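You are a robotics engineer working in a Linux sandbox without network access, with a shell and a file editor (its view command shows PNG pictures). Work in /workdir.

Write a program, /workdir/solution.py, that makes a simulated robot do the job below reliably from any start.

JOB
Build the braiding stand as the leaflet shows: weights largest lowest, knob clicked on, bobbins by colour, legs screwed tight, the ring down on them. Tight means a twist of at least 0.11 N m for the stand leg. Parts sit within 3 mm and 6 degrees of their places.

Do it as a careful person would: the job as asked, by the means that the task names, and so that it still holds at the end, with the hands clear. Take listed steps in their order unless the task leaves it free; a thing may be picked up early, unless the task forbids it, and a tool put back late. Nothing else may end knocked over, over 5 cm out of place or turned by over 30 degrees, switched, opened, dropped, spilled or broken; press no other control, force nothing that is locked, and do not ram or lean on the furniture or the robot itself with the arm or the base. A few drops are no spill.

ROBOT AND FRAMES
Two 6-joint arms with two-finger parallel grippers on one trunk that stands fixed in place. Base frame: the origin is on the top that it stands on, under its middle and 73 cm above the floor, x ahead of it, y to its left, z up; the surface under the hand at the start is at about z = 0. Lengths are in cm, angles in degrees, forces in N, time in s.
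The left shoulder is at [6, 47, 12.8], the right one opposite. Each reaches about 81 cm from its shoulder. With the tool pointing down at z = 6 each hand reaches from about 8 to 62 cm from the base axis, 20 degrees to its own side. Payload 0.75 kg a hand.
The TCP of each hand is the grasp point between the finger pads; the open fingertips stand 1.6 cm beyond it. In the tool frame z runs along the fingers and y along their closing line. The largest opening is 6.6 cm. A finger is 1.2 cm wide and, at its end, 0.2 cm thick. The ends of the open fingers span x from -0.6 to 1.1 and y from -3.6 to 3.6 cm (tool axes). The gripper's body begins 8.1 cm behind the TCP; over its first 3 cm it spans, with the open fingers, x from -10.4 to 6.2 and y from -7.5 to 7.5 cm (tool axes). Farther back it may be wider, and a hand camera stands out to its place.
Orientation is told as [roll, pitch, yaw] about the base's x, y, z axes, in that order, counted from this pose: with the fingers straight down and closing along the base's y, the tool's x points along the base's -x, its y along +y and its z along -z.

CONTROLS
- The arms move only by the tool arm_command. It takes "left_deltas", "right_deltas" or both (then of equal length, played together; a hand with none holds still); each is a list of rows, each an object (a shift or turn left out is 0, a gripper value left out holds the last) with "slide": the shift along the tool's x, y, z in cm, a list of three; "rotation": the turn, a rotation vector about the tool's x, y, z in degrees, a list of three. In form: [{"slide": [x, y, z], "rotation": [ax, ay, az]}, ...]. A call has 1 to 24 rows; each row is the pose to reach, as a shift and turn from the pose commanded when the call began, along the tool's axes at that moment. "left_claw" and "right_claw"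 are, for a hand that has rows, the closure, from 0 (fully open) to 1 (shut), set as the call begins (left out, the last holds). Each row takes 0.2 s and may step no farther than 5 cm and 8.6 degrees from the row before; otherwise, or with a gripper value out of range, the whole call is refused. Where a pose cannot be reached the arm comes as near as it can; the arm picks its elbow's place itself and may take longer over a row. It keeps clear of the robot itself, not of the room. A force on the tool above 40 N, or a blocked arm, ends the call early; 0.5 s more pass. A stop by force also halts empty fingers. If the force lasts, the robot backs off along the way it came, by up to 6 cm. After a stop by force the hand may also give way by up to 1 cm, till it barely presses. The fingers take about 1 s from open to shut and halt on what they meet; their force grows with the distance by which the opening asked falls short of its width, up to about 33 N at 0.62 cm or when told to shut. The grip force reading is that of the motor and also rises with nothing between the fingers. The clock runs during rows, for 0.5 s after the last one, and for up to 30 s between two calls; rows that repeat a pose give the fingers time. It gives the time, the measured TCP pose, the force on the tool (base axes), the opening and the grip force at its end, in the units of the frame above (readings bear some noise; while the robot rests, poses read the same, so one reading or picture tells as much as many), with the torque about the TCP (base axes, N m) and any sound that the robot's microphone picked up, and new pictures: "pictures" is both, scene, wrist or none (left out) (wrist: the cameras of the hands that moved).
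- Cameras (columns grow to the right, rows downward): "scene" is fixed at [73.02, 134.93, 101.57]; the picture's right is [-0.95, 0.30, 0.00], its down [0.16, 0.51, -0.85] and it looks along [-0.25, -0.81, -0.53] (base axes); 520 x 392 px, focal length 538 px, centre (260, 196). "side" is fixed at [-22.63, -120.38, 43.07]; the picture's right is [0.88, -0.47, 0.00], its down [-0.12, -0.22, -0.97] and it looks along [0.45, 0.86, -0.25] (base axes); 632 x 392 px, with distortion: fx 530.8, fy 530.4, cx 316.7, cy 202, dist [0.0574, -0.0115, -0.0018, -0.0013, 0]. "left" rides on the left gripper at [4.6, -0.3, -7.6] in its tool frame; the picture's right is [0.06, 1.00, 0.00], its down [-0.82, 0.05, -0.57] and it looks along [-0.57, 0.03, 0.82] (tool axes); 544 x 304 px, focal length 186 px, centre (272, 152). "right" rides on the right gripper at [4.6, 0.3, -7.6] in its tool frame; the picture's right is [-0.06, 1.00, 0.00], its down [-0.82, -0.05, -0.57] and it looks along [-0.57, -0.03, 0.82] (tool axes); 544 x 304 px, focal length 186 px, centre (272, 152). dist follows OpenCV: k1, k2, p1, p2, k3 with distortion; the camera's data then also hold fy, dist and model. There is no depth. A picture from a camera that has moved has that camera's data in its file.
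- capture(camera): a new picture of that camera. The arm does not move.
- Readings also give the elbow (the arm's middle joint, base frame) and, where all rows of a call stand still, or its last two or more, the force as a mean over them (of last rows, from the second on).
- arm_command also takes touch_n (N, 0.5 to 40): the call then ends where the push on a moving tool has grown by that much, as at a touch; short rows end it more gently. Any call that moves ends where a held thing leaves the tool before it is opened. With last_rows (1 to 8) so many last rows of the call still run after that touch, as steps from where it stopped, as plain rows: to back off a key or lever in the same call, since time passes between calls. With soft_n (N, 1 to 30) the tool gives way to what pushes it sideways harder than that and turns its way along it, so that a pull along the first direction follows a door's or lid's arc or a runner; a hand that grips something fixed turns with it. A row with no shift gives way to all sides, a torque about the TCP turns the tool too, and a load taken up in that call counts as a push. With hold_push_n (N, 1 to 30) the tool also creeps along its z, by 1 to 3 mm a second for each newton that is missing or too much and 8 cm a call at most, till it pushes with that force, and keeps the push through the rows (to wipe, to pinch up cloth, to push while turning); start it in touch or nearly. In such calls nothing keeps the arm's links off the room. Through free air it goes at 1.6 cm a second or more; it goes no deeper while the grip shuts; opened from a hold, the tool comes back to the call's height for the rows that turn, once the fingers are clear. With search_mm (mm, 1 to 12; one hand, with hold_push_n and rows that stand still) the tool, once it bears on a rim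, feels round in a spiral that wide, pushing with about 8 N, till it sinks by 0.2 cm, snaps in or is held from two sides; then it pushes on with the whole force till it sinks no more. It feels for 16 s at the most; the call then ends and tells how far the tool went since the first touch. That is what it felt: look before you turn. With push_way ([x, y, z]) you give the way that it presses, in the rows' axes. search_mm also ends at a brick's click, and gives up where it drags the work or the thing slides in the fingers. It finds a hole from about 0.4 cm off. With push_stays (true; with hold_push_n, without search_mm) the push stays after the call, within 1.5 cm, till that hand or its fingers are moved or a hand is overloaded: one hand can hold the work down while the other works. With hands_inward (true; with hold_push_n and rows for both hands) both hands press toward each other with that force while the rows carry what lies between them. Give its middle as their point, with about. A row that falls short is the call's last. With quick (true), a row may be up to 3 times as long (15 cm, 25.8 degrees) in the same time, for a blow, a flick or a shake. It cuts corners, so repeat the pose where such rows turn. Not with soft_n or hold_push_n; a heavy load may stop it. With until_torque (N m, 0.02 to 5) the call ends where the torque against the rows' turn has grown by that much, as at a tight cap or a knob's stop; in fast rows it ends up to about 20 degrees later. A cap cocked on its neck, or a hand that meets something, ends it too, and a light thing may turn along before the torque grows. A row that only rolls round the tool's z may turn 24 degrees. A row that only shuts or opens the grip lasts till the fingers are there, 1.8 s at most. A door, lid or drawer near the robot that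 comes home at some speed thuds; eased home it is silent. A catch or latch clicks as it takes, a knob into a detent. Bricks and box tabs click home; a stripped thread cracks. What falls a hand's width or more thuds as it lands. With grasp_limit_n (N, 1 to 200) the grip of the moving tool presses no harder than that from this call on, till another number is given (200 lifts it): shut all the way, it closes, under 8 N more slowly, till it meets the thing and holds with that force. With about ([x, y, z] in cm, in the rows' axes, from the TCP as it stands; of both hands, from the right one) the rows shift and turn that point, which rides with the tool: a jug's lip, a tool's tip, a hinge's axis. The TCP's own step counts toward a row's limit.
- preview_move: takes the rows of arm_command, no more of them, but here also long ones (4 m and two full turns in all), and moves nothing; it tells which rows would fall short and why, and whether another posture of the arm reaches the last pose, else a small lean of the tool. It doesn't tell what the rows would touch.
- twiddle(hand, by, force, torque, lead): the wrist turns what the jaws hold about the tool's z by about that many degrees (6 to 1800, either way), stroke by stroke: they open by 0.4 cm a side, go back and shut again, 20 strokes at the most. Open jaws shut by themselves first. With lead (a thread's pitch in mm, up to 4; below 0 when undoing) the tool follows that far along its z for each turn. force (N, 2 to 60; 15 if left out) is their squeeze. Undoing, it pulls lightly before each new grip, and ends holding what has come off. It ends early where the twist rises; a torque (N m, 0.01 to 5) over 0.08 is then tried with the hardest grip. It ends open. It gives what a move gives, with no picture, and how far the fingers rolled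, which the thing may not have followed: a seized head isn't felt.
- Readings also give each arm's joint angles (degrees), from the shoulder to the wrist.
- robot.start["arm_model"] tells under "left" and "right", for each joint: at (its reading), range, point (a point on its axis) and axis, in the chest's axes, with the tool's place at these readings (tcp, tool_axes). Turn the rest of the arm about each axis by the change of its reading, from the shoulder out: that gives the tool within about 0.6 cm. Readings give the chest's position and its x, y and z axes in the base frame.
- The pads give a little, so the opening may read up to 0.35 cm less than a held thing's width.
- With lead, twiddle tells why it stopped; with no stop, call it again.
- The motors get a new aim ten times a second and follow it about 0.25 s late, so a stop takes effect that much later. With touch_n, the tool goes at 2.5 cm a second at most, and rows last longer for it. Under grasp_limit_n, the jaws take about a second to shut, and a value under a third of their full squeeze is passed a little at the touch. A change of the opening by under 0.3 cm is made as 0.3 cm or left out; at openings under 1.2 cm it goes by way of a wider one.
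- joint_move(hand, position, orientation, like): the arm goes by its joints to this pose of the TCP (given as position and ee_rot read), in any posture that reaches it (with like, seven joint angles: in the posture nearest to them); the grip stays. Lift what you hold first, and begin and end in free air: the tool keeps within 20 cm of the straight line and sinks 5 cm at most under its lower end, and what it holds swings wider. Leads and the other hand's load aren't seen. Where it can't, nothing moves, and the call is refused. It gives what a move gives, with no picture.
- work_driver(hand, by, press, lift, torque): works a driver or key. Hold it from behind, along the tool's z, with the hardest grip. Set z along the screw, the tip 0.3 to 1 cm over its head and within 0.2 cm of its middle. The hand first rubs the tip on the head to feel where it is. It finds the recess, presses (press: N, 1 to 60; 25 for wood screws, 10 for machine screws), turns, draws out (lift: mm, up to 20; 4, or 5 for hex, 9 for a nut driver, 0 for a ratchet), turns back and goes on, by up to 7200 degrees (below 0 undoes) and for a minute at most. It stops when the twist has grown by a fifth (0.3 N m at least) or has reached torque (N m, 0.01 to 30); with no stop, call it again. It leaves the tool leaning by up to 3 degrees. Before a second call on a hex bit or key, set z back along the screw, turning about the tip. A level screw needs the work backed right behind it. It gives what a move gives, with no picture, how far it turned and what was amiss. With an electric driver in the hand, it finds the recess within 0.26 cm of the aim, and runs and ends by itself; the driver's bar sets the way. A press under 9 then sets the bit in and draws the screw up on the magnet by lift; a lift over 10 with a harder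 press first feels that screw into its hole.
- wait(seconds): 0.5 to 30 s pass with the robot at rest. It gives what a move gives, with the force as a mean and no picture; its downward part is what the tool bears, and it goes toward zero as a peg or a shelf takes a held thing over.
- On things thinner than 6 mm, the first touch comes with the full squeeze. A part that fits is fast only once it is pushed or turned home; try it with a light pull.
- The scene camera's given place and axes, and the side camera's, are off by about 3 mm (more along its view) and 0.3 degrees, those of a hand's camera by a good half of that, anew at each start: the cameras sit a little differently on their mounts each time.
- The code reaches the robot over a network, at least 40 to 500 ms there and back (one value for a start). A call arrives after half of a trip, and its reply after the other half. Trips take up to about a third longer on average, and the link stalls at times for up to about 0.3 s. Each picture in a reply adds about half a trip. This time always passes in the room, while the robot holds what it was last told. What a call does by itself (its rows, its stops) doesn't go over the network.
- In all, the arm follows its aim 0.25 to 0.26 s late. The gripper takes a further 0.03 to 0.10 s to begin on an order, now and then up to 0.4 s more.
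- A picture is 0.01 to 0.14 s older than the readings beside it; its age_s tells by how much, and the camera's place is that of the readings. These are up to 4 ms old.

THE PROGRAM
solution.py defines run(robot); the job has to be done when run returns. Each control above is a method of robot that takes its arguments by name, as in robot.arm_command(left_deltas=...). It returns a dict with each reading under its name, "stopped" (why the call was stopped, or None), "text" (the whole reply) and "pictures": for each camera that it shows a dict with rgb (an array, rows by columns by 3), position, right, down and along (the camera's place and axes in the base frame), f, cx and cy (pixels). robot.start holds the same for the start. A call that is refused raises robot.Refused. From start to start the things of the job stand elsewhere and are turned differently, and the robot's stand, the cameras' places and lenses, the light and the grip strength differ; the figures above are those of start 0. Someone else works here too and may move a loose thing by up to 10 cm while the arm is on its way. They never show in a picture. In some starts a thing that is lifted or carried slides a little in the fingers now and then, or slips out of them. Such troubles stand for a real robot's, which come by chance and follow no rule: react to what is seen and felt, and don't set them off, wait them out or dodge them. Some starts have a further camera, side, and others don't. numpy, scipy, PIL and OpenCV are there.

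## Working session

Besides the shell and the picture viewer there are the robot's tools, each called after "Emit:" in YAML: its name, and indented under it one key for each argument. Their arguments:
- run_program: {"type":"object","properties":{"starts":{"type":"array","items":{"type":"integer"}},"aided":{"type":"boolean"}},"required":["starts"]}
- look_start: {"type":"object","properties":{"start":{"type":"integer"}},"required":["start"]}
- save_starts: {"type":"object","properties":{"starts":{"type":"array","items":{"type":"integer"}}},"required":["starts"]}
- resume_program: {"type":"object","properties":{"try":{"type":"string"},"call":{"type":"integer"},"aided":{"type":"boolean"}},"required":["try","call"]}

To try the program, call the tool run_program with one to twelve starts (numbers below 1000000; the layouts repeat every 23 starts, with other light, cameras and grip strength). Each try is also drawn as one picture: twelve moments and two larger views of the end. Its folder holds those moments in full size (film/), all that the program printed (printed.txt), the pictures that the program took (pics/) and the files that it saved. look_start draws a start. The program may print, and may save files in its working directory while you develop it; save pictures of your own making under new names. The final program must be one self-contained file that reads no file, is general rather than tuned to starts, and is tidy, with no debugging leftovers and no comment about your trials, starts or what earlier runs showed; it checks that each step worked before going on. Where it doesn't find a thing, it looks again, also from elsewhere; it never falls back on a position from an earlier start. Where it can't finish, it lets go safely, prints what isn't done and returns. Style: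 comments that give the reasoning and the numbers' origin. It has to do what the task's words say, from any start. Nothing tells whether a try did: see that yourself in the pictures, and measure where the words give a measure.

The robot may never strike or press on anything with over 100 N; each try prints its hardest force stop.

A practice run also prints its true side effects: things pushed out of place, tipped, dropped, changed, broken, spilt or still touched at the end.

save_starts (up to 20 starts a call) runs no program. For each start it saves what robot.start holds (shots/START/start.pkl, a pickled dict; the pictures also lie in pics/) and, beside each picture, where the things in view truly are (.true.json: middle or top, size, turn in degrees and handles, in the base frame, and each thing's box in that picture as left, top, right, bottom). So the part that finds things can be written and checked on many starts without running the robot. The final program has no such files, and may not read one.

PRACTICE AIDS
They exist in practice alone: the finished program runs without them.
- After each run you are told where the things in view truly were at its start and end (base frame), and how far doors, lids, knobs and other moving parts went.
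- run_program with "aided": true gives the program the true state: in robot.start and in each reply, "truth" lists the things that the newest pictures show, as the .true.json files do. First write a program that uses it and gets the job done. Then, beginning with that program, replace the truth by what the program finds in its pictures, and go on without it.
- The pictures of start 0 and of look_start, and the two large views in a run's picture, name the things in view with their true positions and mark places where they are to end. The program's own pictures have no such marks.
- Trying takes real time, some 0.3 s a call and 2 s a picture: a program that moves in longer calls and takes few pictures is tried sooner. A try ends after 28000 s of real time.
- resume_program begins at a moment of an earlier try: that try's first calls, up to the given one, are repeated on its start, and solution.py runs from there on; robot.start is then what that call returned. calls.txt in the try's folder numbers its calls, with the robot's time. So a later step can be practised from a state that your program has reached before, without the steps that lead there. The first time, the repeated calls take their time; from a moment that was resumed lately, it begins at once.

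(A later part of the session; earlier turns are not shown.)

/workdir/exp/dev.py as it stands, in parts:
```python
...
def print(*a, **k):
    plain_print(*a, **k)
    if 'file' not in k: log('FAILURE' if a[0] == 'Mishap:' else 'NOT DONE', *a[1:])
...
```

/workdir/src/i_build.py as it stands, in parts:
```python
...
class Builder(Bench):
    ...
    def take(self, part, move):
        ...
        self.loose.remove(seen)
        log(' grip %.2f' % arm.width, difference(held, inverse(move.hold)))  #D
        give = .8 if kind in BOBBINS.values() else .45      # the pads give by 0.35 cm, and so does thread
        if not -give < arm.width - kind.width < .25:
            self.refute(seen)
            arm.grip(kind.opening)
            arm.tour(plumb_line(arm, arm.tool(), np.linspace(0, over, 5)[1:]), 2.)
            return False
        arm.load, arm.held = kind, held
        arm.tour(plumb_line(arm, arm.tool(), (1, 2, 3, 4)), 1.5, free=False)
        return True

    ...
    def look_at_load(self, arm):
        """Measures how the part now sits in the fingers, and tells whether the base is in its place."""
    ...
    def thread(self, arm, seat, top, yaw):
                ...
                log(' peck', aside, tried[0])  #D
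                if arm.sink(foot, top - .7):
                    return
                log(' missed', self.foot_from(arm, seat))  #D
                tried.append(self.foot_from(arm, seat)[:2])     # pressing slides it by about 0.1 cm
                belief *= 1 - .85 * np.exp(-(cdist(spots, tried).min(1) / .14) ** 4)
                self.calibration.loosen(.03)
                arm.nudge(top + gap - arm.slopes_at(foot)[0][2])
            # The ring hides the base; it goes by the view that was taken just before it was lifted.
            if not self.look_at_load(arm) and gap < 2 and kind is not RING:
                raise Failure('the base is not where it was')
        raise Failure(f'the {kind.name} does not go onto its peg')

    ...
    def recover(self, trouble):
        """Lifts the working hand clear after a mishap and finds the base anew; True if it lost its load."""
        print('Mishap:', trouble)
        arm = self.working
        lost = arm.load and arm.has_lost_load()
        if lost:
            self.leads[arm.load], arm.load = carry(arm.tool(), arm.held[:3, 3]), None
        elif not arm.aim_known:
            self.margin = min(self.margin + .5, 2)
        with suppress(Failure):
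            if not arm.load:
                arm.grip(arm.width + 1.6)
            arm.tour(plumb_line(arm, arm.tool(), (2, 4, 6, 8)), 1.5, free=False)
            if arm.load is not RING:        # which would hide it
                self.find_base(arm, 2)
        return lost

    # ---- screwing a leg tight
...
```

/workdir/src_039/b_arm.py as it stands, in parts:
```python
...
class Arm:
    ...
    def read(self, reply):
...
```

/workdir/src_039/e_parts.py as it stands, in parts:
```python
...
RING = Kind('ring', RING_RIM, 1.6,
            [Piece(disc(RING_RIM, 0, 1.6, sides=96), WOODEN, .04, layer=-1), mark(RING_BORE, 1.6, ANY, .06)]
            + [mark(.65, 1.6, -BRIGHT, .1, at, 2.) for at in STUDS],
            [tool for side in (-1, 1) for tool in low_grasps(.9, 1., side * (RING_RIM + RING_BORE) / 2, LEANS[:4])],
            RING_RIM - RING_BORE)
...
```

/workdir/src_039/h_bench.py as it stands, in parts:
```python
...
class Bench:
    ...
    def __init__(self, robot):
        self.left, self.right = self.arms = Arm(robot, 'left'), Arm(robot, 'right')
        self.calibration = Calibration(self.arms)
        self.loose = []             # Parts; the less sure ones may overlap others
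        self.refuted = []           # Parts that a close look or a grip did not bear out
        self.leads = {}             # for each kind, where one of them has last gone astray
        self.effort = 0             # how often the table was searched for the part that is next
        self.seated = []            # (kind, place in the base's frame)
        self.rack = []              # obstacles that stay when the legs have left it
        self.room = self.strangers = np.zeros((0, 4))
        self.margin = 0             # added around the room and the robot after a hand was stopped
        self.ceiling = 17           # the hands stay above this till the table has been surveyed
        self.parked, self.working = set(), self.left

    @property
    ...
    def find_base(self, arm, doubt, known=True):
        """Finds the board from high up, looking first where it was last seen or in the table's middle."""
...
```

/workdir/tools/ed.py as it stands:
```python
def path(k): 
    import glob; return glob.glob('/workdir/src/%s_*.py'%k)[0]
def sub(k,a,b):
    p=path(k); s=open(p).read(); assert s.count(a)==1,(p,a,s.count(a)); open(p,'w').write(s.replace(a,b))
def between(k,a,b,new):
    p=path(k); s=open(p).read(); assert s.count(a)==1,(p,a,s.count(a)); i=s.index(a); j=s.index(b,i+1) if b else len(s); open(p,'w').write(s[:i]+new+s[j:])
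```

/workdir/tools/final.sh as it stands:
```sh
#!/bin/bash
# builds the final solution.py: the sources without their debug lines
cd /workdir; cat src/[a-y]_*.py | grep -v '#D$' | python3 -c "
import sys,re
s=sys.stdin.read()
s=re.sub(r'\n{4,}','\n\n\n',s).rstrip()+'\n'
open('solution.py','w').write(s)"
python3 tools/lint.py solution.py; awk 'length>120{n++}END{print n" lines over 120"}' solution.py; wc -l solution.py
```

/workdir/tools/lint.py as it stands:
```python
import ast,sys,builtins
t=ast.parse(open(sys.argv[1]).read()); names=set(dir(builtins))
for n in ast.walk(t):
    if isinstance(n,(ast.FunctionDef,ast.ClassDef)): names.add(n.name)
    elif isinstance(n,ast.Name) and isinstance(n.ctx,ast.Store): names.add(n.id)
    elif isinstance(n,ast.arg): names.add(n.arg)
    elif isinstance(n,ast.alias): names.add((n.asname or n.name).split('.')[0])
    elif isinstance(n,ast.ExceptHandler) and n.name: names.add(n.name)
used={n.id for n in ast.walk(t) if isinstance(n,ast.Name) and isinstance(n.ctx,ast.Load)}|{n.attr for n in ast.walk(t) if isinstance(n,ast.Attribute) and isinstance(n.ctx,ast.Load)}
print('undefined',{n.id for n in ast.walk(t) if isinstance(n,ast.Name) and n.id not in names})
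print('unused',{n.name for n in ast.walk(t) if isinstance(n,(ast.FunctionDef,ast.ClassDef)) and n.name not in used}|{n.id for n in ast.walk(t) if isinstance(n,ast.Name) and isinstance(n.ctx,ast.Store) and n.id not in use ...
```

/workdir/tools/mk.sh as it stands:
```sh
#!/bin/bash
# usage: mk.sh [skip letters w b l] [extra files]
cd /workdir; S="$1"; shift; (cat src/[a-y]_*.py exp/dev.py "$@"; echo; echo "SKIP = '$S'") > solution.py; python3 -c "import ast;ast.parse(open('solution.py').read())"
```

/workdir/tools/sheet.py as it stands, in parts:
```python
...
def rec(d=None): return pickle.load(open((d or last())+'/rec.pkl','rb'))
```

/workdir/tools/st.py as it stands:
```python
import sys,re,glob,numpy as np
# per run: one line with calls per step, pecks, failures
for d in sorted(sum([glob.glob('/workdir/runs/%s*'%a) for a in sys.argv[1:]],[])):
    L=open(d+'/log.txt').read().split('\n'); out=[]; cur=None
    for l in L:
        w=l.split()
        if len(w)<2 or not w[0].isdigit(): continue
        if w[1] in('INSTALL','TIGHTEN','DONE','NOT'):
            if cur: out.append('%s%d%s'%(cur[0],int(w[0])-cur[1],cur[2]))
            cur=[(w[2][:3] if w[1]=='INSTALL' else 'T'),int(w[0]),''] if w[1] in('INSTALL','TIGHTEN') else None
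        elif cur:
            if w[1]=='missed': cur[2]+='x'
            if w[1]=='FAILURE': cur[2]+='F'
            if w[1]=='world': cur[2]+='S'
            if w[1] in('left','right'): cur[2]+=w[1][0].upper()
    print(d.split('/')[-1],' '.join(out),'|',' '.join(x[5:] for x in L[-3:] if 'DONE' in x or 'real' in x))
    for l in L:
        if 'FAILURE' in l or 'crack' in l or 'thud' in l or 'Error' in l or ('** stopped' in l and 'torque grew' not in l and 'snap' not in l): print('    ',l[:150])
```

```bash
cd /workdir && python3 - <<'E'
exec(open('tools/ed.py').read())
sub('h','''        self.parked, self.working = set(), self.left
''','''        self.refound = False        # whether the base was found anew with the present part in the hand
        self.parked, self.working = set(), self.left
''')
sub('i','''        arm.load, arm.held = kind, held
''','''        arm.load, arm.held, self.refound = kind, held, False
''')
sub('i','''            # The ring hides the base; it goes by the view that was taken just before it was lifted.
            if not self.look_at_load(arm) and gap < 2 and kind is not RING:
''','''            # A poor view from close by cannot overrule a fresh one from above. The ring hides the
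            # base; it goes by the view that was taken just before it was lifted.
            if not self.look_at_load(arm) and gap < 2 and not self.refound and kind is not RING:
''')
sub('i','''                self.find_base(arm, 2)
        return lost''','''                self.find_base(arm, 2)
                self.refound = True
        return lost''')
E
tools/final.sh && tools/mk.sh ''
```

```text
undefined set()
unused {'run', '_', '__init__'}
 lines over 120
2156 solution.py
```

Emit:
run_program:
  starts: [160,161,162,163,164,165,166,167,179,181,202,204]

```text
start 160: the program ran to its end; ended at 1647 s after 807 calls; force stops 0; side effects: none; picture: runs/042_start160/film.png
truly, at the start (base frame, cm): braiding stand base middle [34.0, -1.0, 4.1], turned -90.0 degrees; largest counterweight middle [42.9, -37.3, 0.6], turned 45.0 degrees; large counterweight middle [5.4, -15.7, 0.6], turned 160.0 degrees; small counterweight middle [12.9, -19.7, 0.6], turned 38.0 degrees; smallest counterweight middle [11.5, -4.6, 0.6], turned -26.0 degrees; braiding bobbin middle [30.9, -26.2, 1.8], turned -97.0 degrees; braiding bobbin middle [16.5, -32.8, 1.8], turned -64.0 degrees; braiding bobbin middle [18.0, -5.0, 1.8], turned -59.0 degrees; braiding bobbin middle [32.4, -31.5, 1.8], turned -175.0 degrees; braiding bobbin middle [28.4, -39.9, 1.8], turned -57.0 degrees; braiding bobbin middle [28.5, -19.4, 1.8], turned -73.0 degrees; braiding bobbin middle [22.9, -27.5, 1.8], turned -98.0 degrees; braiding bobbin middle [42.6, -17.3, 1.8], turned 115.0 degrees; top ring middle [46.9, 26.5, 0.8], turned -50.0 degrees; weight knob middle [40.6, -23.8, 1.1], turned 56.0 degrees; stand leg middle [16.9, 32.2, 8.7], turned -80.0 degrees
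truly, at the end (base frame, cm): braiding stand base middle [33.8, -1.2, 4.1], turned -90.0 degrees; largest counterweight middle [33.8, -1.2, 2.8], turned 148.0 degrees; large counterweight middle [33.8, -1.1, 4.0], turned 160.0 degrees; small counterweight middle [33.8, -1.2, 5.2], turned 23.0 degrees; smallest counterweight middle [33.8, -1.2, 6.4], turned 16.0 degrees; braiding bobbin middle [43.0, -4.3, 4.0], turned -108.0 degrees; braiding bobbin middle [24.5, 1.9, 4.0], turned -53.0 degrees; braiding bobbin middle [43.0, 2.0, 4.0], turned -89.0 degrees; braiding bobbin middle [24.6, -4.3, 4.0], turned 172.0 degrees; braiding bobbin middle [36.8, 8.0, 4.0], turned -20.0 degrees; braiding bobbin middle [30.7, -10.4, 4.0], turned -102.0 degrees; braiding bobbin middle [30.7, 8.0, 4.0], turned -83.0 degrees; braiding bobbin middle [36.9, -10.4, 4.0], turned 103.0 degrees; top ring middle [33.9, -1.2, 16.0], turned 0.0 degrees; weight knob middle [33.8, -1.2, 8.2], turned 71.0 degrees; stand leg middle [37.8, -5.2, 9.5], turned -110.0 degrees

start 161: the program ran to its end; ended at 1577 s after 822 calls; force stops 0; side effects: none; picture: runs/042_start161/film.png
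truly, at the start (base frame, cm): braiding stand base middle [36.2, -2.0, 4.1], turned -83.0 degrees; largest counterweight middle [44.3, -38.5, 0.6], turned -36.0 degrees; large counterweight middle [53.6, -28.7, 0.6], turned -22.0 degrees; small counterweight middle [25.1, -34.1, 0.6], turned -127.0 degrees; smallest counterweight middle [31.5, -47.4, 0.6], turned 113.0 degrees; braiding bobbin middle [42.1, -19.8, 1.8], turned -119.0 degrees; braiding bobbin middle [23.2, -46.2, 1.8], turned -7.0 degrees; braiding bobbin middle [11.7, -11.2, 1.8], turned 109.0 degrees; braiding bobbin middle [35.5, -34.9, 1.8], turned -150.0 degrees; braiding bobbin middle [25.9, -40.5, 1.8], turned 104.0 degrees; braiding bobbin middle [13.2, -22.5, 1.8], turned -109.0 degrees; braiding bobbin middle [23.3, -25.1, 1.8], turned 32.0 degrees; braiding bobbin middle [34.1, -19.7, 1.8], turned -63.0 degrees; top ring middle [39.9, 26.7, 0.8], turned -68.0 degrees; weight knob middle [47.3, -27.9, 1.1], turned -88.0 degrees; stand leg middle [19.1, 31.9, 8.7], turned -105.0 degrees
truly, at the end (base frame, cm): braiding stand base middle [36.0, -2.4, 4.1], turned -84.0 degrees; largest counterweight middle [35.9, -2.4, 2.8], turned 45.0 degrees; large counterweight middle [35.9, -2.4, 4.0], turned -59.0 degrees; small counterweight middle [35.9, -2.4, 5.2], turned -124.0 degrees; smallest counterweight middle [35.9, -2.4, 6.4], turned 163.0 degrees; braiding bobbin middle [45.4, -4.5, 4.0], turned -89.0 degrees; braiding bobbin middle [26.5, -0.2, 4.0], turned -167.0 degrees; braiding bobbin middle [44.8, 1.6, 4.0], turned 148.0 degrees; braiding bobbin middle [27.1, -6.4, 4.0], turned -128.0 degrees; braiding bobbin middle [38.1, 7.1, 4.0], turned 103.0 degrees; braiding bobbin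 middle [33.8, -11.8, 4.0], turned -165.0 degrees; braiding bobbin middle [40.0, -11.3, 4.0], turned 27.0 degrees; braiding bobbin middle [32.0, 6.5, 4.0], turned -45.0 degrees; top ring middle [36.0, -2.4, 16.0], turned -85.0 degrees; weight knob middle [36.0, -2.4, 8.2], turned -37.0 degrees; stand leg middle [40.3, -6.0, 9.5], turned -82.0 degrees

start 162: the program ran to its end; ended at 1609 s after 860 calls; force stops 0; side effects: none; picture: runs/042_start162/film.png
truly, at the start (base frame, cm): braiding stand base middle [32.8, -0.6, 4.1], turned -93.0 degrees; largest counterweight middle [44.3, -42.6, 0.6], turned -160.0 degrees; large counterweight middle [13.1, -27.7, 0.6], turned 27.0 degrees; small counterweight middle [38.5, -19.0, 0.6], turned 79.0 degrees; smallest counterweight middle [47.3, -31.1, 0.6], turned 140.0 degrees; braiding bobbin middle [41.9, -26.9, 1.8], turned -81.0 degrees; braiding bobbin middle [25.3, -43.6, 1.8], turned 114.0 degrees; braiding bobbin middle [25.7, -18.6, 1.8], turned -17.0 degrees; braiding bobbin middle [34.3, -31.7, 1.8], turned -115.0 degrees; braiding bobbin middle [32.3, -38.0, 1.8], turned 38.0 degrees; braiding bobbin middle [16.1, -21.1, 1.8], turned -99.0 degrees; braiding bobbin middle [27.2, -26.5, 1.8], turned -75.0 degrees; braiding bobbin middle [31.8, -20.1, 1.8], turned 72.0 degrees; top ring middle [37.0, 28.4, 0.8], turned -105.0 degrees; weight knob middle [59.1, -32.8, 1.1], turned 48.0 degrees; stand leg middle [20.6, 35.6, 8.7], turned -100.0 degrees
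truly, at the end (base frame, cm): braiding stand base middle [32.5, -1.0, 4.1], turned -93.0 degrees; largest counterweight middle [32.5, -0.9, 2.8], turned -84.0 degrees; large counterweight middle [32.5, -0.9, 4.0], turned 26.0 degrees; small counterweight middle [32.5, -1.0, 5.2], turned 106.0 degrees; smallest counterweight middle [32.6, -0.9, 6.4], turned -141.0 degrees; braiding bobbin middle [41.5, -4.5, 4.0], turned -55.0 degrees; braiding bobbin middle [23.6, 2.6, 4.0], turned 125.0 degrees; braiding bobbin middle [23.2, -3.6, 4.0], turned 47.0 degrees; braiding bobbin middle [41.9, 1.6, 4.0], turned -116.0 degrees; braiding bobbin middle [36.2, 8.1, 4.0], turned 66.0 degrees; braiding bobbin middle [29.0, -9.9, 4.0], turned -144.0 degrees; braiding bobbin middle [29.9, 8.4, 4.0], turned -41.0 degrees; braiding bobbin middle [35.1, -10.3, 4.0], turned 79.0 degrees; top ring middle [32.6, -1.0, 16.0], turned -93.0 degrees; weight knob middle [32.5, -1.0, 8.2], turned -45.0 degrees; stand leg middle [36.3, -5.2, 9.5], turned -102.0 degrees

start 163: the program ran to its end; ended at 1460 s after 860 calls; force stops 0; side effects: none; picture: runs/042_start163/film.png
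truly, at the start (base frame, cm): braiding stand base middle [35.1, -2.4, 4.1], turned 92.0 degrees; largest counterweight middle [5.1, -30.7, 0.6], turned -91.0 degrees; large counterweight middle [51.9, -34.9, 0.6], turned 3.0 degrees; small counterweight middle [15.4, -25.4, 0.6], turned 128.0 degrees; smallest counterweight middle [12.2, -13.6, 0.6], turned -14.0 degrees; braiding bobbin middle [30.5, -25.5, 1.8], turned -58.0 degrees; braiding bobbin middle [25.4, -43.0, 1.8], turned 108.0 degrees; braiding bobbin middle [18.7, -17.0, 1.8], turned -61.0 degrees; braiding bobbin middle [42.1, -33.0, 1.8], turned -110.0 degrees; braiding bobbin middle [36.7, -41.9, 1.8], turned -129.0 degrees; braiding bobbin middle [36.5, -31.7, 1.8], turned 5.0 degrees; braiding bobbin middle [24.3, -35.0, 1.8], turned -55.0 degrees; braiding bobbin middle [31.2, -18.8, 1.8], turned -81.0 degrees; top ring middle [39.7, 24.7, 0.8], turned -92.0 degrees; weight knob middle [43.4, -27.7, 1.1], turned -95.0 degrees; stand leg middle [23.4, 30.7, 8.7], turned -115.0 degrees
truly, at the end (base frame, cm): braiding stand base middle [34.7, -2.3, 4.1], turned 91.0 degrees; largest counterweight middle [34.7, -2.4, 2.8], turned -119.0 degrees; large counterweight middle [34.7, -2.4, 4.0], turned 63.0 degrees; small counterweight middle [34.7, -2.3, 5.2], turned 133.0 degrees; smallest counterweight middle [34.7, -2.3, 6.4], turned -13.0 degrees; braiding bobbin middle [44.0, -5.3, 4.0], turned -49.0 degrees; braiding bobbin middle [25.4, 0.5, 4.0], turned 126.0 degrees; braiding bobbin middle [43.8, 0.9, 4.0], turned -66.0 degrees; braiding bobbin middle [25.6, -5.7, 4.0], turned -37.0 degrees; braiding bobbin middle [31.8, -11.6, 4.0], turned -127.0 degrees; braiding bobbin middle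 [37.6, 7.0, 4.0], turned 37.0 degrees; braiding bobbin middle [31.4, 6.7, 4.0], turned -15.0 degrees; braiding bobbin middle [38.0, -11.4, 4.0], turned -111.0 degrees; top ring middle [34.7, -2.4, 16.0], turned -179.0 degrees; weight knob middle [34.7, -2.3, 8.2], turned -110.0 degrees; stand leg middle [38.8, -6.3, 9.5], turned -102.0 degrees

start 164: the program ran to its end; ended at 1579 s after 799 calls; force stops 0; side effects: none; picture: runs/042_start164/film.png
truly, at the start (base frame, cm): braiding stand base middle [30.7, -0.1, 4.1], turned -92.0 degrees; largest counterweight middle [53.1, -26.5, 0.6], turned 79.0 degrees; large counterweight middle [40.8, -18.6, 0.6], turned -25.0 degrees; small counterweight middle [24.0, -47.4, 0.6], turned -61.0 degrees; smallest counterweight middle [54.5, -44.7, 0.6], turned -135.0 degrees; braiding bobbin middle [28.6, -24.5, 1.8], turned 42.0 degrees; braiding bobbin middle [11.2, -28.7, 1.8], turned 137.0 degrees; braiding bobbin middle [12.3, -17.8, 1.8], turned 100.0 degrees; braiding bobbin middle [29.7, -33.2, 1.8], turned -112.0 degrees; braiding bobbin middle [36.7, -44.1, 1.8], turned -70.0 degrees; braiding bobbin middle [20.9, -17.0, 1.8], turned 34.0 degrees; braiding bobbin middle [19.8, -24.1, 1.8], turned 137.0 degrees; braiding bobbin middle [31.1, -16.6, 1.8], turned 35.0 degrees; top ring middle [40.8, 25.9, 0.8], turned -70.0 degrees; weight knob middle [34.9, -30.2, 1.1], turned -19.0 degrees; stand leg middle [24.1, 34.9, 8.7], turned -109.0 degrees
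truly, at the end (base frame, cm): braiding stand base middle [30.4, -0.1, 4.1], turned -91.0 degrees; largest counterweight middle [30.4, -0.1, 2.8], turned 165.0 degrees; large counterweight middle [30.4, -0.1, 4.0], turned -13.0 degrees; small counterweight middle [30.4, 0.0, 5.2], turned 117.0 degrees; smallest counterweight middle [30.4, -0.1, 6.4], turned -77.0 degrees; braiding bobbin middle [39.5, -3.4, 4.0], turned 54.0 degrees; braiding bobbin middle [21.3, 3.3, 4.0], turned 126.0 degrees; braiding bobbin middle [39.7, 2.8, 4.0], turned 70.0 degrees; braiding bobbin middle [21.1, -3.0, 4.0], turned -71.0 degrees; braiding bobbin middle [27.1, -9.2, 4.0], turned -39.0 degrees; braiding bobbin middle [33.7, 9.1, 4.0], turned 92.0 degrees; braiding bobbin middle [33.2, -9.4, 4.0], turned 126.0 degrees; braiding bobbin middle [27.5, 9.2, 4.0], turned 49.0 degrees; top ring middle [30.4, -0.1, 16.0], turned -92.0 degrees; weight knob middle [30.4, -0.1, 8.2], turned 10.0 degrees; stand leg middle [34.3, -4.2, 9.5], turned -111.0 degrees

start 165: the program ran to its end; ended at 1573 s after 862 calls; force stops 0; side effects: none; picture: runs/042_start165/film.png
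truly, at the start (base frame, cm): braiding stand base middle [32.5, 4.8, 4.1], turned -92.0 degrees; largest counterweight middle [49.0, -22.3, 0.6], turned -76.0 degrees; large counterweight middle [37.7, -22.1, 0.6], turned -8.0 degrees; small counterweight middle [33.9, -28.8, 0.6], turned -128.0 degrees; smallest counterweight middle [20.5, -27.6, 0.6], turned -175.0 degrees; braiding bobbin middle [34.0, -15.8, 1.8], turned -63.0 degrees; braiding bobbin middle [12.2, -26.2, 1.8], turned 0.0 degrees; braiding bobbin middle [16.5, -10.4, 1.8], turned -153.0 degrees; braiding bobbin middle [29.0, -21.4, 1.8], turned -89.0 degrees; braiding bobbin middle [38.8, -38.2, 1.8], turned 120.0 degrees; braiding bobbin middle [13.9, -19.2, 1.8], turned -71.0 degrees; braiding bobbin middle [29.3, -39.7, 1.8], turned -56.0 degrees; braiding bobbin middle [22.7, -16.8, 1.8], turned -81.0 degrees; top ring middle [31.7, 28.5, 0.8], turned -89.0 degrees; weight knob middle [56.1, -20.9, 1.1], turned -65.0 degrees; stand leg middle [11.3, 28.2, 8.7], turned -79.0 degrees
truly, at the end (base frame, cm): braiding stand base middle [32.5, 4.5, 4.1], turned -92.0 degrees; largest counterweight middle [32.5, 4.5, 2.8], turned -78.0 degrees; large counterweight middle [32.6, 4.6, 4.0], turned -10.0 degrees; small counterweight middle [32.5, 4.5, 5.2], turned -105.0 degrees; smallest counterweight middle [32.5, 4.5, 6.4], turned -175.0 degrees; braiding bobbin middle [41.6, 1.1, 4.0], turned -55.0 degrees; braiding bobbin middle [23.5, 7.9, 4.0], turned 21.0 degrees; braiding bobbin middle [41.8, 7.4, 4.0], turned -115.0 degrees; braiding bobbin middle [23.3, 1.7, 4.0], turned -61.0 degrees; braiding bobbin middle [29.1, -4.6, 4.0], turned 140.0 degrees; braiding bobbin middle [35.9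, 13.6, 4.0], turned 18.0 degrees; braiding bobbin middle [35.4, -4.8, 4.0], turned -9.0 degrees; braiding bobbin middle [29.7, 13.7, 4.0], turned -84.0 degrees; top ring middle [32.6, 4.4, 16.0], turned -92.0 degrees; weight knob middle [32.5, 4.5, 8.2], turned -129.0 degrees; stand leg middle [36.4, 0.4, 9.5], turned -116.0 degrees
Mishap: the right arm was stopped: stopped in row 5 (right hand): the held thing left the tool; the commanded pose is now the measured one
Mishap: the base is not where it was

start 166: the program ran to its end; ended at 1545 s after 841 calls; force stops 0; side effects: none; picture: runs/042_start166/film.png
truly, at the start (base frame, cm): braiding stand base middle [20.4, 8.6, 4.1], turned -3.0 degrees; largest counterweight middle [8.8, -16.9, 0.6], turned -161.0 degrees; large counterweight middle [40.7, 6.6, 0.6], turned -98.0 degrees; small counterweight middle [11.1, -30.9, 0.6], turned -91.0 degrees; smallest counterweight middle [62.9, -17.0, 0.6], turned 141.0 degrees; braiding bobbin middle [39.4, -7.4, 1.8], turned -91.0 degrees; braiding bobbin middle [34.2, -25.9, 1.8], turned 74.0 degrees; braiding bobbin middle [26.1, -11.6, 1.8], turned -111.0 degrees; braiding bobbin middle [46.7, -17.1, 1.8], turned -78.0 degrees; braiding bobbin middle [41.5, -25.0, 1.8], turned 179.0 degrees; braiding bobbin middle [19.3, -9.9, 1.8], turned -149.0 degrees; braiding bobbin middle [32.0, -15.3, 1.8], turned 160.0 degrees; braiding bobbin middle [33.1, -7.6, 1.8], turned -98.0 degrees; top ring middle [36.0, 32.9, 0.8], turned -82.0 degrees; weight knob middle [41.9, -16.8, 1.1], turned -86.0 degrees; stand leg middle [21.2, 41.8, 8.7], turned -94.0 degrees
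truly, at the end (base frame, cm): braiding stand base middle [20.2, 8.7, 4.1], turned -2.0 degrees; largest counterweight middle [20.2, 8.7, 2.8], turned -164.0 degrees; large counterweight middle [20.2, 8.7, 4.0], turned -128.0 degrees; small counterweight middle [20.2, 8.7, 5.2], turned 148.0 degrees; braiding bobbin middle [23.7, 17.7, 4.0], turned 126.0 degrees; braiding bobbin middle [16.7, -0.4, 4.0], turned 72.0 degrees; braiding bobbin middle [17.5, 18.0, 4.0], turned -70.0 degrees; braiding bobbin middle [22.9, -0.6, 4.0], turned -64.0 degrees; braiding bobbin middle [29.2, 5.2, 4.0], turned -145.0 degrees; braiding bobbin middle [11.2, 12.2, 4.0], turned -146.0 degrees; braiding bobbin middle [10.9, 6.0, 4.0], turned -129.0 degrees; braiding bobbin middle [29.5, 11.4, 4.0], turned -99.0 degrees; top ring middle [20.2, 8.7, 16.0], turned -92.0 degrees; weight knob middle [20.2, 8.7, 8.2], turned -12.0 degrees; stand leg middle [16.4, 12.8, 9.5], turned -171.0 degrees; stand leg middle [24.4, 12.5, 9.5], turned -78.0 degrees

start 167: the program ran to its end; ended at 1486 s after 855 calls; force stops 0; side effects: none; picture: runs/042_start167/film.png
truly, at the start (base frame, cm): braiding stand base middle [34.0, -1.0, 4.1], turned -90.0 degrees; largest counterweight middle [40.3, -45.5, 0.6], turned 36.0 degrees; large counterweight middle [39.6, -20.9, 0.6], turned -101.0 degrees; small counterweight middle [8.1, -7.7, 0.6], turned -25.0 degrees; smallest counterweight middle [40.1, -28.5, 0.6], turned 21.0 degrees; braiding bobbin middle [28.4, -26.4, 1.8], turned 11.0 degrees; braiding bobbin middle [15.0, -31.9, 1.8], turned 100.0 degrees; braiding bobbin middle [15.7, -8.5, 1.8], turned 86.0 degrees; braiding bobbin middle [38.7,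 -38.3, 1.8], turned 98.0 degrees; braiding bobbin middle [24.7, -42.5, 1.8], turned 60.0 degrees; braiding bobbin middle [19.7, -17.6, 1.8], turned 4.0 degrees; braiding bobbin middle [22.3, -30.0, 1.8], turned 67.0 degrees; braiding bobbin middle [26.4, -17.6, 1.8], turned 149.0 degrees; top ring middle [40.5, 24.4, 0.8], turned -75.0 degrees; weight knob middle [52.3, -33.6, 1.1], turned 116.0 degrees; stand leg middle [20.7, 37.6, 8.7], turned -74.0 degrees
truly, at the end (base frame, cm): braiding stand base middle [34.0, -1.2, 4.1], turned -90.0 degrees; largest counterweight middle [33.9, -1.2, 2.8], turned 44.0 degrees; large counterweight middle [34.0, -1.2, 4.0], turned -71.0 degrees; small counterweight middle [34.0, -1.2, 5.2], turned 34.0 degrees; smallest counterweight middle [34.0, -1.2, 6.4], turned 46.0 degrees; braiding bobbin middle [43.1, -4.3, 4.0], turned 38.0 degrees; braiding bobbin middle [24.7, 1.9, 4.0], turned 99.0 degrees; braiding bobbin middle [24.8, -4.3, 4.0], turned 84.0 degrees; braiding bobbin middle [43.2, 1.9, 4.0], turned 142.0 degrees; braiding bobbin middle [30.9, -10.4, 4.0], turned 52.0 degrees; braiding bobbin middle [37.1, 8.0, 4.0], turned 74.0 degrees; braiding bobbin middle [30.9, 8.0, 4.0], turned 82.0 degrees; braiding bobbin middle [37.0, -10.4, 4.0], turned 155.0 degrees; top ring middle [34.0, -1.3, 16.0], turned 180.0 degrees; weight knob middle [34.0, -1.2, 8.2], turned 162.0 degrees; stand leg middle [38.0, -5.2, 9.5], turned -105.0 degrees
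Mishap: the right arm was stopped: stopped in row 6 (right hand): the held thing left the tool; the commanded pose is now the measured one

start 179: the program ran to its end; ended at 1538 s after 835 calls; force stops 0; side effects: none; picture: runs/042_start179/film.png
truly, at the start (base frame, cm): braiding stand base middle [27.8, -1.8, 4.1], turned 89.0 degrees; largest counterweight middle [46.2, -48.2, 0.6], turned -165.0 degrees; large counterweight middle [53.6, -33.1, 0.6], turned 147.0 degrees; small counterweight middle [15.6, -34.1, 0.6], turned 124.0 degrees; smallest counterweight middle [47.4, -24.5, 0.6], turned 44.0 degrees; braiding bobbin middle [42.2, -18.9, 1.8], turned -103.0 degrees; braiding bobbin middle [19.0, -41.2, 1.8], turned -87.0 degrees; braiding bobbin middle [17.5, -19.0, 1.8], turned 112.0 degrees; braiding bobbin middle [37.3, -34.3, 1.8], turned 117.0 degrees; braiding bobbin middle [26.2, -43.3, 1.8], turned -18.0 degrees; braiding bobbin middle [26.7, -20.7, 1.8], turned 11.0 degrees; braiding bobbin middle [29.4, -32.7, 1.8], turned 4.0 degrees; braiding bobbin middle [45.6, -8.1, 1.8], turned 167.0 degrees; top ring middle [36.7, 23.9, 0.8], turned -64.0 degrees; weight knob middle [60.5, -27.0, 1.1], turned 160.0 degrees; stand leg middle [15.9, 33.8, 8.7], turned -80.0 degrees
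truly, at the end (base frame, cm): braiding stand base middle [27.7, -2.0, 4.1], turned 89.0 degrees; largest counterweight middle [27.7, -2.0, 2.8], turned -137.0 degrees; large counterweight middle [27.7, -2.0, 4.0], turned -154.0 degrees; smallest counterweight middle [27.7, -1.9, 6.4], turned 118.0 degrees; braiding bobbin middle [36.8, -5.2, 4.0], turned -100.0 degrees; braiding bobbin middle [18.5, 1.2, 4.0], turned 24.0 degrees; braiding bobbin middle [36.9, 1.0, 4.0], turned 81.0 degrees; braiding bobbin middle [18.4, -5.0, 4.0], turned -172.0 degrees; braiding bobbin middle [24.4, -11.1, 4.0], turned -20.0 degrees; braiding bobbin middle [30.9, 7.2, 4.0], turned 40.0 degrees; braiding bobbin middle [24.7, 7.3, 4.0], turned 36.0 degrees; braiding bobbin middle [30.7, -11.2, 4.0], turned 81.0 degrees; top ring middle [27.7, -2.0, 16.0], turned 179.0 degrees; weight knob middle [27.7, -2.0, 8.2], turned -80.0 degrees; stand leg middle [31.6, -6.0, 9.5], turned -90.0 degrees; stand leg middle [23.6, -5.9, 9.5], turned -116.0 degrees
Mishap: the right arm fell short of a pose
Mishap: the right arm fell short of a pose
Mishap: the base is not where it was

start 181: the program ran to its end; ended at 1561 s after 839 calls; force stops 0; side effects: none; picture: runs/042_start181/film.png
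truly, at the start (base frame, cm): braiding stand base middle [33.4, -2.1, 4.1], turned -93.0 degrees; largest counterweight middle [45.3, -25.5, 0.6], turned -155.0 degrees; large counterweight middle [40.6, -43.9, 0.6], turned 169.0 degrees; small counterweight middle [59.7, -38.5, 0.6], turned 4.0 degrees; smallest counterweight middle [26.4, -36.7, 0.6], turned 99.0 degrees; braiding bobbin middle [41.1, -18.2, 1.8], turned -75.0 degrees; braiding bobbin middle [20.3, -45.0, 1.8], turned 109.0 degrees; braiding bobbin middle [17.1, -10.0, 1.8], turned -91.0 degrees; braiding bobbin middle [30.5, -26.4, 1.8], turned 122.0 degrees; braiding bobbin middle [37.0, -37.7, 1.8], turned -19.0 degrees; braiding bobbin middle [13.8, -23.9, 1.8], turned 178.0 degrees; braiding bobbin middle [5.5, -28.1, 1.8], turned -29.0 degrees; braiding bobbin middle [35.1, -18.9, 1.8], turned -14.0 degrees; top ring middle [37.0, 25.7, 0.8], turned -41.0 degrees; weight knob middle [43.4, -38.1, 1.1], turned -87.0 degrees; stand leg middle [11.1, 32.4, 8.7], turned -69.0 degrees
truly, at the end (base frame, cm): braiding stand base middle [33.3, -2.3, 4.1], turned -92.0 degrees; largest counterweight middle [33.3, -2.3, 2.8], turned -51.0 degrees; large counterweight middle [33.3, -2.3, 4.0], turned -89.0 degrees; smallest counterweight middle [33.3, -2.3, 6.4], turned 129.0 degrees; braiding bobbin middle [42.3, -5.8, 4.0], turned -81.0 degrees; braiding bobbin middle [24.2, 1.1, 4.0], turned -105.0 degrees; braiding bobbin middle [42.5, 0.4, 4.0], turned -116.0 degrees; braiding bobbin middle [24.0, -5.0, 4.0], turned 167.0 degrees; braiding bobbin middle [29.8, -11.3, 4.0], turned -19.0 degrees; braiding bobbin middle [36.7, 6.8, 4.0], turned 162.0 degrees; braiding bobbin middle [36.0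, -11.6, 4.0], turned -69.0 degrees; braiding bobbin middle [30.6, 7.0, 4.0], turned -2.0 degrees; top ring middle [33.3, -2.4, 16.0], turned -92.0 degrees; weight knob middle [33.3, -2.3, 8.2], turned -44.0 degrees; stand leg middle [29.1, -6.2, 9.5], turned -41.0 degrees; stand leg middle [37.4, 1.5, 9.5], turned -56.0 degrees
Mishap: the right arm fell short of a pose

start 202: the program ran to its end; ended at 1398 s after 806 calls; force stops 0; side effects: none; picture: runs/042_start202/film.png
truly, at the start (base frame, cm): braiding stand base middle [27.8, -1.8, 4.1], turned 89.0 degrees; largest counterweight middle [46.2, -48.2, 0.6], turned -165.0 degrees; large counterweight middle [53.6, -33.1, 0.6], turned 147.0 degrees; small counterweight middle [15.6, -34.1, 0.6], turned 124.0 degrees; smallest counterweight middle [47.4, -24.5, 0.6], turned 44.0 degrees; braiding bobbin middle [42.2, -18.9, 1.8], turned -103.0 degrees; braiding bobbin middle [19.0, -41.2, 1.8], turned -87.0 degrees; braiding bobbin middle [17.5, -19.0, 1.8], turned 112.0 degrees; braiding bobbin middle [37.3, -34.3, 1.8], turned 117.0 degrees; braiding bobbin middle [26.2, -43.3, 1.8], turned -18.0 degrees; braiding bobbin middle [26.7, -20.7, 1.8], turned 11.0 degrees; braiding bobbin middle [29.4, -32.7, 1.8], turned 4.0 degrees; braiding bobbin middle [45.6, -8.1, 1.8], turned 167.0 degrees; top ring middle [36.7, 23.9, 0.8], turned -64.0 degrees; weight knob middle [60.5, -27.0, 1.1], turned 160.0 degrees; stand leg middle [15.9, 33.8, 8.7], turned -80.0 degrees
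truly, at the end (base frame, cm): braiding stand base middle [27.7, -1.9, 4.1], turned 90.0 degrees; largest counterweight middle [27.7, -1.9, 2.8], turned -136.0 degrees; large counterweight middle [27.7, -1.9, 4.0], turned -153.0 degrees; small counterweight middle [27.7, -1.9, 5.2], turned 154.0 degrees; smallest counterweight middle [27.7, -1.9, 6.4], turned 119.0 degrees; braiding bobbin middle [36.9, -5.1, 4.0], turned -94.0 degrees; braiding bobbin middle [18.6, 1.2, 4.0], turned 25.0 degrees; braiding bobbin middle [36.9, 1.1, 4.0], turned 95.0 degrees; braiding bobbin middle [18.5, -5.0, 4.0], turned 161.0 degrees; braiding bobbin middle [24.6, -11.1, 4.0], turned -20.0 degrees; braiding bobbin middle [30.9, 7.3, 4.0], turned -2.0 degrees; braiding bobbin middle [24.6, 7.3, 4.0], turned 51.0 degrees; braiding bobbin middle [30.8, -11.1, 4.0], turned 173.0 degrees; top ring middle [27.7, -1.9, 16.0], turned -90.0 degrees; stand leg middle [31.7, -5.9, 9.5], turned -96.0 degrees; stand leg middle [23.7, -5.9, 9.5], turned -93.0 degrees

start 204: the program ran to its end; ended at 1681 s after 861 calls; force stops 0; side effects: none; picture: runs/042_start204/film.png
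truly, at the start (base frame, cm): braiding stand base middle [33.4, -2.1, 4.1], turned -93.0 degrees; largest counterweight middle [45.3, -25.5, 0.6], turned -155.0 degrees; large counterweight middle [40.6, -43.9, 0.6], turned 169.0 degrees; small counterweight middle [59.7, -38.5, 0.6], turned 4.0 degrees; smallest counterweight middle [26.4, -36.7, 0.6], turned 99.0 degrees; braiding bobbin middle [41.1, -18.2, 1.8], turned -75.0 degrees; braiding bobbin middle [20.3, -45.0, 1.8], turned 109.0 degrees; braiding bobbin middle [17.1, -10.0, 1.8], turned -91.0 degrees; braiding bobbin middle [30.5, -26.4, 1.8], turned 122.0 degrees; braiding bobbin middle [37.0, -37.7, 1.8], turned -19.0 degrees; braiding bobbin middle [13.8, -23.9, 1.8], turned 178.0 degrees; braiding bobbin middle [5.5, -28.1, 1.8], turned -29.0 degrees; braiding bobbin middle [35.1, -18.9, 1.8], turned -14.0 degrees; top ring middle [37.0, 25.7, 0.8], turned -41.0 degrees; weight knob middle [43.4, -38.1, 1.1], turned -87.0 degrees; stand leg middle [11.1, 32.4, 8.7], turned -69.0 degrees
truly, at the end (base frame, cm): braiding stand base middle [33.0, -2.5, 4.1], turned -93.0 degrees; largest counterweight middle [33.1, -2.5, 2.8], turned -52.0 degrees; large counterweight middle [33.1, -2.5, 4.0], turned -92.0 degrees; small counterweight middle [33.1, -2.5, 5.2], turned -88.0 degrees; smallest counterweight middle [33.1, -2.5, 6.4], turned 152.0 degrees; braiding bobbin middle [42.0, -6.1, 4.0], turned -57.0 degrees; braiding bobbin middle [24.0, 1.1, 4.0], turned -25.0 degrees; braiding bobbin middle [42.4, 0.1, 4.0], turned -93.0 degrees; braiding bobbin middle [23.6, -5.0, 4.0], turned 165.0 degrees; braiding bobbin middle [36.6, 6.5, 4.0], turned 22.0 degrees; braiding bobbin middle [29.4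, -11.5, 4.0], turned 123.0 degrees; braiding bobbin middle [35.6, -11.9, 4.0], turned -71.0 degrees; braiding bobbin middle [30.5, 6.9, 4.0], turned -12.0 degrees; top ring middle [33.1, -2.6, 16.0], turned -93.0 degrees; weight knob middle [33.0, -2.5, 8.2], turned -54.0 degrees; stand leg middle [28.8, -6.3, 9.5], turned -42.0 degrees
Mishap: the right arm was stopped: stopped in row 5 (right hand): the held thing left the tool; the commanded pose is now the measured one
Mishap: the right arm fell short of a pose
```

```bash
cd /workdir && python3 tools/st.py 042 | cut -c1-260; for s in 179 181 204; do echo == $s; grep -n -B7 -A7 "fell short" runs/042_start$s/log.txt | cut -c1-220; done; echo == 165;  grep -n -B12 -A12 "not where" runs/042_start165/log.txt | cut -c1-220
```

```text
042_start160 lar40RSR lar28R sma26R sma27R kno31R yel34L yel32R red27R red27R gre24R gre28R blu27R blu30R leg30L T47 leg34L T49 leg29L T47 leg30L T45 rin51L | DONE real 1038 cpu 103
042_start161 lar26R lar27R sma30R sma31R kno33R yel31L yel29R red35R red34R gre31R gre31R blu30R blu27R leg31L T49 leg32L T47 leg31L T47 leg27L T45 rin54L | DONE real 1038 cpu 98
042_start162 lar28R lar29R sma30R sma32R kno29R yel28R yel27R red28R red27R gre31R gre28R blu39Rx blu28R leg30L T47 leg57Lxx T47 leg50Lxx T45 leg33L T45 rin58L | DONE real 1069 cpu 100
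042_start163 lar35R lar30R sma26R sma26R kno29R yel69Rxxxx yel30R red32R red29R gre32R gre26R blu29R blu33R leg32L T47 leg31L T48 leg45Lx T48 leg28L T46 rin45L | DONE real 1016 cpu 103
042_start164 lar32RR lar29R sma30R sma33R kno27R yel29R yel29R red31R red30R gre28R gre30R blu28R blu28R leg29L T47 leg32L T47 leg31L T44 leg27L T43 rin51L | DONE real 1030 cpu 99
042_start165 lar28R lar35R sma56RFSR sma29R kno41R yel28L yel29R red34R red29R gre30L gre28R blu38LF blu30R leg42Lx T47 leg28L T46 leg31L T43 leg29L T45 rin52L | DONE real 1036 cpu 113
      138 ** stopped: stopped in row 5 (right hand): the held thing left the tool; the commanded pose is now the measured one heard: None
      138 FAILURE the right arm was stopped: stopped in row 5 (right hand): the held thing left the tool; the commanded pose is now the measured one
      449 FAILURE the base is not where it was
042_start166 lar27R lar28L sma32R sma56RL kno33R yel34L yel28R red30L red31R gre29L gre32R blu31L blu31R leg30L T46 leg31L T44 leg36Lx T44 leg30L T44 rin48L | DONE real 1005 cpu 104
042_start167 lar52RFSR lar29R sma31R sma25R kno40Rx yel26R yel40SRR red27R red25R gre30R gre27R blu28L blu28R leg35L T50 leg32L T49 leg42Lx T49 leg30L T44 rin52L | DONE real 1030 cpu 123
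       75 ** stopped: stopped in row 6 (right hand): the held thing left the tool; the commanded pose is now the measured one heard: None
       75 FAILURE the right arm was stopped: stopped in row 6 (right hand): the held thing left the tool; the commanded pose is now the measured one
042_start179 lar30R lar31R sma30R sma26R kno33R yel32R yel26R red30R red43RFRFR gre29R gre43RFx blu25R blu36SR leg29L T46 leg34L T45 leg29L T44 leg29L T45 rin56L | DONE real 1034 cpu 115
      304 FAILURE the right arm fell short of a pose
      312 FAILURE the right arm fell short of a pose
      389 FAILURE the base is not where it was
042_start181 lar28R lar28R sma32R sma27R kno32R yel31L yel32R red31R red39RFR gre26R gre29R blu26R blu29R leg42Lx T47 leg31L T45 leg31L T46 leg27L T44 rin72Lxxx | DONE real 1025 cpu 111
      311 FAILURE the right arm fell short of a pose
042_start202 lar28R lar30R sma28R sma27R kno36RR yel27R yel30R red30R red31R gre30R gre27R blu28R blu31R leg32L T48 leg29L T46 leg31L T44 leg30L T47 rin52L | DONE real 947 cpu 108
042_start204 lar27R lar31R sma33R sma58RFSR kno39Rx yel30L yel30R red25R red44RFR gre28R gre28R blu31R blu27R leg39L T49 leg29L T46 leg37L T47 leg28L T45 rin46L | DONE real 1056 cpu 104
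      165 ** stopped: stopped in row 5 (right hand): the held thing left the tool; the commanded pose is now the measured one heard: None
      165 FAILURE the right arm was stopped: stopped in row 5 (right hand): the held thing left the tool; the commanded pose is now the measured one
      343 FAILURE the right arm fell short of a pose
== 179
309- 299   load 0.86 244 [ 0.13 -0.04 -0.09  0.65  1.11 -0.  ] 2.78
310- 299   base 0.80 97 [ 0.01  0.09  0.04 -0.01 -0.04  0.05]
311- 299  seat [-0.13  0.03  0.15] 
312- 302 INSTALL red bobbin [3.1  9.21 2.2 ]
313- 302  move 36.1 relay 35.2 [ 18.61 -41.34   0.01] 0
314- 302   right lean 44 [ 49.5    3.94 143.   -17.9   74.63 165.53] [ 74.24  43.17  73.35  49.6   60.95 -99.42]
315- 302   route 20.7 2
316: 304 FAILURE the right arm fell short of a pose
317- 307   route 0.0 1
318- 310 board [27.5 -1.5  0. ] 0.87
319- 310   base 0.93 212 [ 0.26 -0.05 -0.05  0.01  0.27 -0.29]
320- 310  move 37.1 relay 40.9 [ 18.61 -41.34   0.01] 0
321- 310   right lean 28 [ 38.41  -7.12 146.95 -10.73  66.56 164.79] [ 72.79  19.92 102.99  14.11  30.33 -26.22]
322- 310   route 45.9 3
323: 312 FAILURE the right arm fell short of a pose
324- 314   route 0.0 1
325- 317 board [27.5 -1.5  0. ] 0.86
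326- 317   base 0.94 208 [ 0.03  0.    0.    0.    0.02 -0.02]
327- 317  move 39.3 relay 42.6 [ 18.61 -41.34   0.01] 0
328- 317   right lean 20 [ 21.   -12.09 148.95   2.31  62.74   4.57] [ 81.81  43.44  59.52 -15.59  89.35 -50.25]
329- 317   route 2.1 3
330- 319   close red bobbin 0.88 230 [ 19.28 -40.99   0.33] 0
== 181
322- 302  seat [-0.09 -0.02  0.16] 
323- 305 INSTALL red bobbin [-3.1  -9.21  2.2 ]
324- 305  move 4.4 relay 4.4 [ 20.67 -44.61  -0.08] 0
325- 305   right lean 22 [ 21.8   -8.64 145.53 -13.58  65.09 157.54] [ 67.24  25.79  91.22   7.92  44.26 -33.28]
326- 305   route 0.8 1
327- 309   close red bobbin 0.93 314 [ 20.3  -44.91  -0.25] 0
328- 309   close red bobbin 0.92 314 [ 20.31 -44.89  -0.23] 0
329: 311 FAILURE the right arm fell short of a pose
330- 314   route 0.5 1
331- 317 board [34. -2.  0.] 0.80
332- 317   base 0.92 218 [-0.19 -0.01 -0.01  0.01 -0.17  0.2 ]
333- 317  move 7.3 relay 9.9 [ 20.3  -44.91  -0.25] 0
334- 317   right lean 20 [  1.66  -9.68 146.39   2.26  64.12   7.74] [ 76.44  46.68  53.34 -20.5   92.35 -60.23]
335- 317   route 1.4 1
336- 319   close red bobbin 0.98 257 [ 20.26 -44.64  -0.19] 0
== 204
347- 334  seat [-0.04 -0.03  0.05] 
348- 337 INSTALL red bobbin [-3.1  -9.21  2.2 ]
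349- 337  move 4.2 relay 4.2 [ 20.91 -44.74   0.06] 0
350- 337   right lean 22 [ 21.38  -9.59 145.92 -13.78  65.24 157.1 ] [ 67.24  25.3   91.6    7.76  44.19 -33.01]
351- 337   route 1.0 2
352- 341   close red bobbin 0.87 296 [ 20.63 -44.76   0.04] 0
353- 341   close red bobbin 0.87 296 [ 20.63 -44.76   0.04] 0
354: 343 FAILURE the right arm fell short of a pose
355- 346   route 0.1 1
356- 349 board [33.5 -2.   0. ] 0.87
357- 349   base 0.95 220 [-0.12 -0.05  0.    0.03 -0.1   0.12]
358- 349  move 5.9 relay 5.9 [ 20.63 -44.76   0.04] 0
359- 349   right lean 28 [ 23.54  -5.23 143.72 -14.93  69.16 159.88] [ 66.2   23.15  97.16  14.39  36.01 -39.52]
360- 349   route 1.3 1
361- 352   close red bobbin 0.88 333 [ 20.65 -44.74   0.06] 0
== 165
468- 439    poise 0.05 0.60
469- 440    sink 2.85 F 2
470- 441    sink 2.64 F 1
471- 442    sink 2.35 F 2
472- 444  grip 2.87 [-0.09  0.    0.05 -0.   -0.35 -0.  ]
473- 445   stance 2.4 best 2.4
474- 445   route 0.8 5
475- 447   load 0.74 226 [ 0.23 -0.03 -0.23 -0.06 -0.69  0.  ] 2.87
476- 447   base 0.26 30 [ 0.   -0.05 -0.04  0.05 -0.1   0.1 ]
477- 447   stance 2.4 best 2.3
478- 449   load 0.93 283 [-0.   -0.    0.02  0.02 -0.09  0.  ] 2.87
479- 449   base 0.23 29 [-0.01  0.04 -0.   -0.03 -0.11 -0.05]
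480: 449 FAILURE the base is not where it was
481- 450   route 0.0 1
482- 452 board [32.5  4.5  0. ] 0.45
483- 452   base 0.95 122 [ 0.18  0.21  0.21 -0.01  0.12 -0.16]
484- 452   stance 2.4 best 2.3
485- 452   route 0.0 1
486- 454   load 0.77 237 [ 0.02 -0.01 -0.03 -0.05  0.11 -0.  ] 2.87
487- 454   base 0.77 114 [-0.19 -0.15 -0.18 -0.06 -0.21  0.23]
488- 454   stance 2.4 best 2.3
489- 456   load 0.86 263 [-0.03 -0.01  0.11 -0.13  0.    0.  ] 2.87
490- 456   base 0.81 104 [-0.06 -0.08 -0.05  0.02 -0.08  0.11]
491- 456   stance 2.3 best 2.3
492- 456    poise 0.16 0.73
```

```bash
cd /workdir && cat > tools/t81.py <<'E'
exec(open('/workdir/tools/env.py').read())
for d in sorted(glob.glob('runs/04[12]_start*')):
    try: r=rec(d)
    except Exception: continue
    for i,(n,kw,rp) in enumerate(r['calls']):
        if 'out of reach' in rp.get('text',''):
            print(d,i,rp['right_position'],rp['right_ee_rot'],rp['right_joint angles'],rp['right_grip_width'])
            print('    ',[l for l in rp['text'].split('\n') if 'out of reach' in l][0][:400])
E
python3 tools/t81.py
```

```text
runs/041_start156 316 [18.8, -41.2, 3.95] [0.2, 0.5, 29.8] [24.1, -30.1, 0.0, 156.6, 0.2, 54.2, -5.7] 4.99
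     right hand out of reach, approached as far as the arm can: row 4 (row 4: the arm would meet the robot's body; short by 0.4 cm and 0.0 degrees)
runs/041_start158 284 [20.22, -45.69, 4.54] [-2.7, 2.5, 22.5] [9.7, -29.3, 0.0, 154.8, -3.9, 56.5, -10.7] 5.02
     right hand out of reach, approached as far as the arm can: row 4 (row 4: the arm would meet the robot's body; short by 0.8 cm and 0.0 degrees)
runs/041_start158 293 [20.23, -45.64, 4.57] [-2.7, 2.8, 22.5] [9.9, -29.2, 0.0, 154.7, -3.8, 56.8, -10.6] 5.02
     right hand out of reach, approached as far as the arm can: row 4 (row 4: the arm would meet the robot's body; short by 0.8 cm and 0.0 degrees)
runs/042_start179 303 [19.06, -40.36, 8.18] [-4.2, -41.1, -98.6] [49.6, -5.4, 0.0, 137.3, -16.4, 86.6, 156.5] 4.99
     right hand out of reach, approached as far as the arm can: row 10 (row 10: the arm would meet the robot's body; short by 0.6 cm and 2.0 degrees)
runs/042_start179 311 [19.04, -40.85, 8.43] [-0.7, -25.6, -116.2] [38.9, -16.7, 0.0, 140.7, -10.0, 79.9, 159.1] 6.59
     right hand out of reach, approached as far as the arm can: row 16 (row 16: the arm would meet the robot's body; short by 0.7 cm and 2.0 degrees)
runs/042_start181 310 [20.84, -45.86, 4.87] [-0.4, -25.2, -127.8] [21.1, -11.8, 0.0, 144.8, -13.2, 69.6, 156.0] 4.98
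     right hand out of reach, approached as far as the arm can: row 3 (row 3: the arm would meet the robot's body; short by 0.4 cm and 0.0 degrees)
runs/042_start204 342 [20.75, -45.75, 5.01] [0.2, -25.5, -127.8] [22.0, -12.2, 0.0, 144.9, -13.4, 70.1, 156.8] 4.96
     right hand out of reach, approached as far as the arm can: row 4 (row 4: the arm would meet the robot's body; short by 0.9 cm and 0.0 degrees)
```

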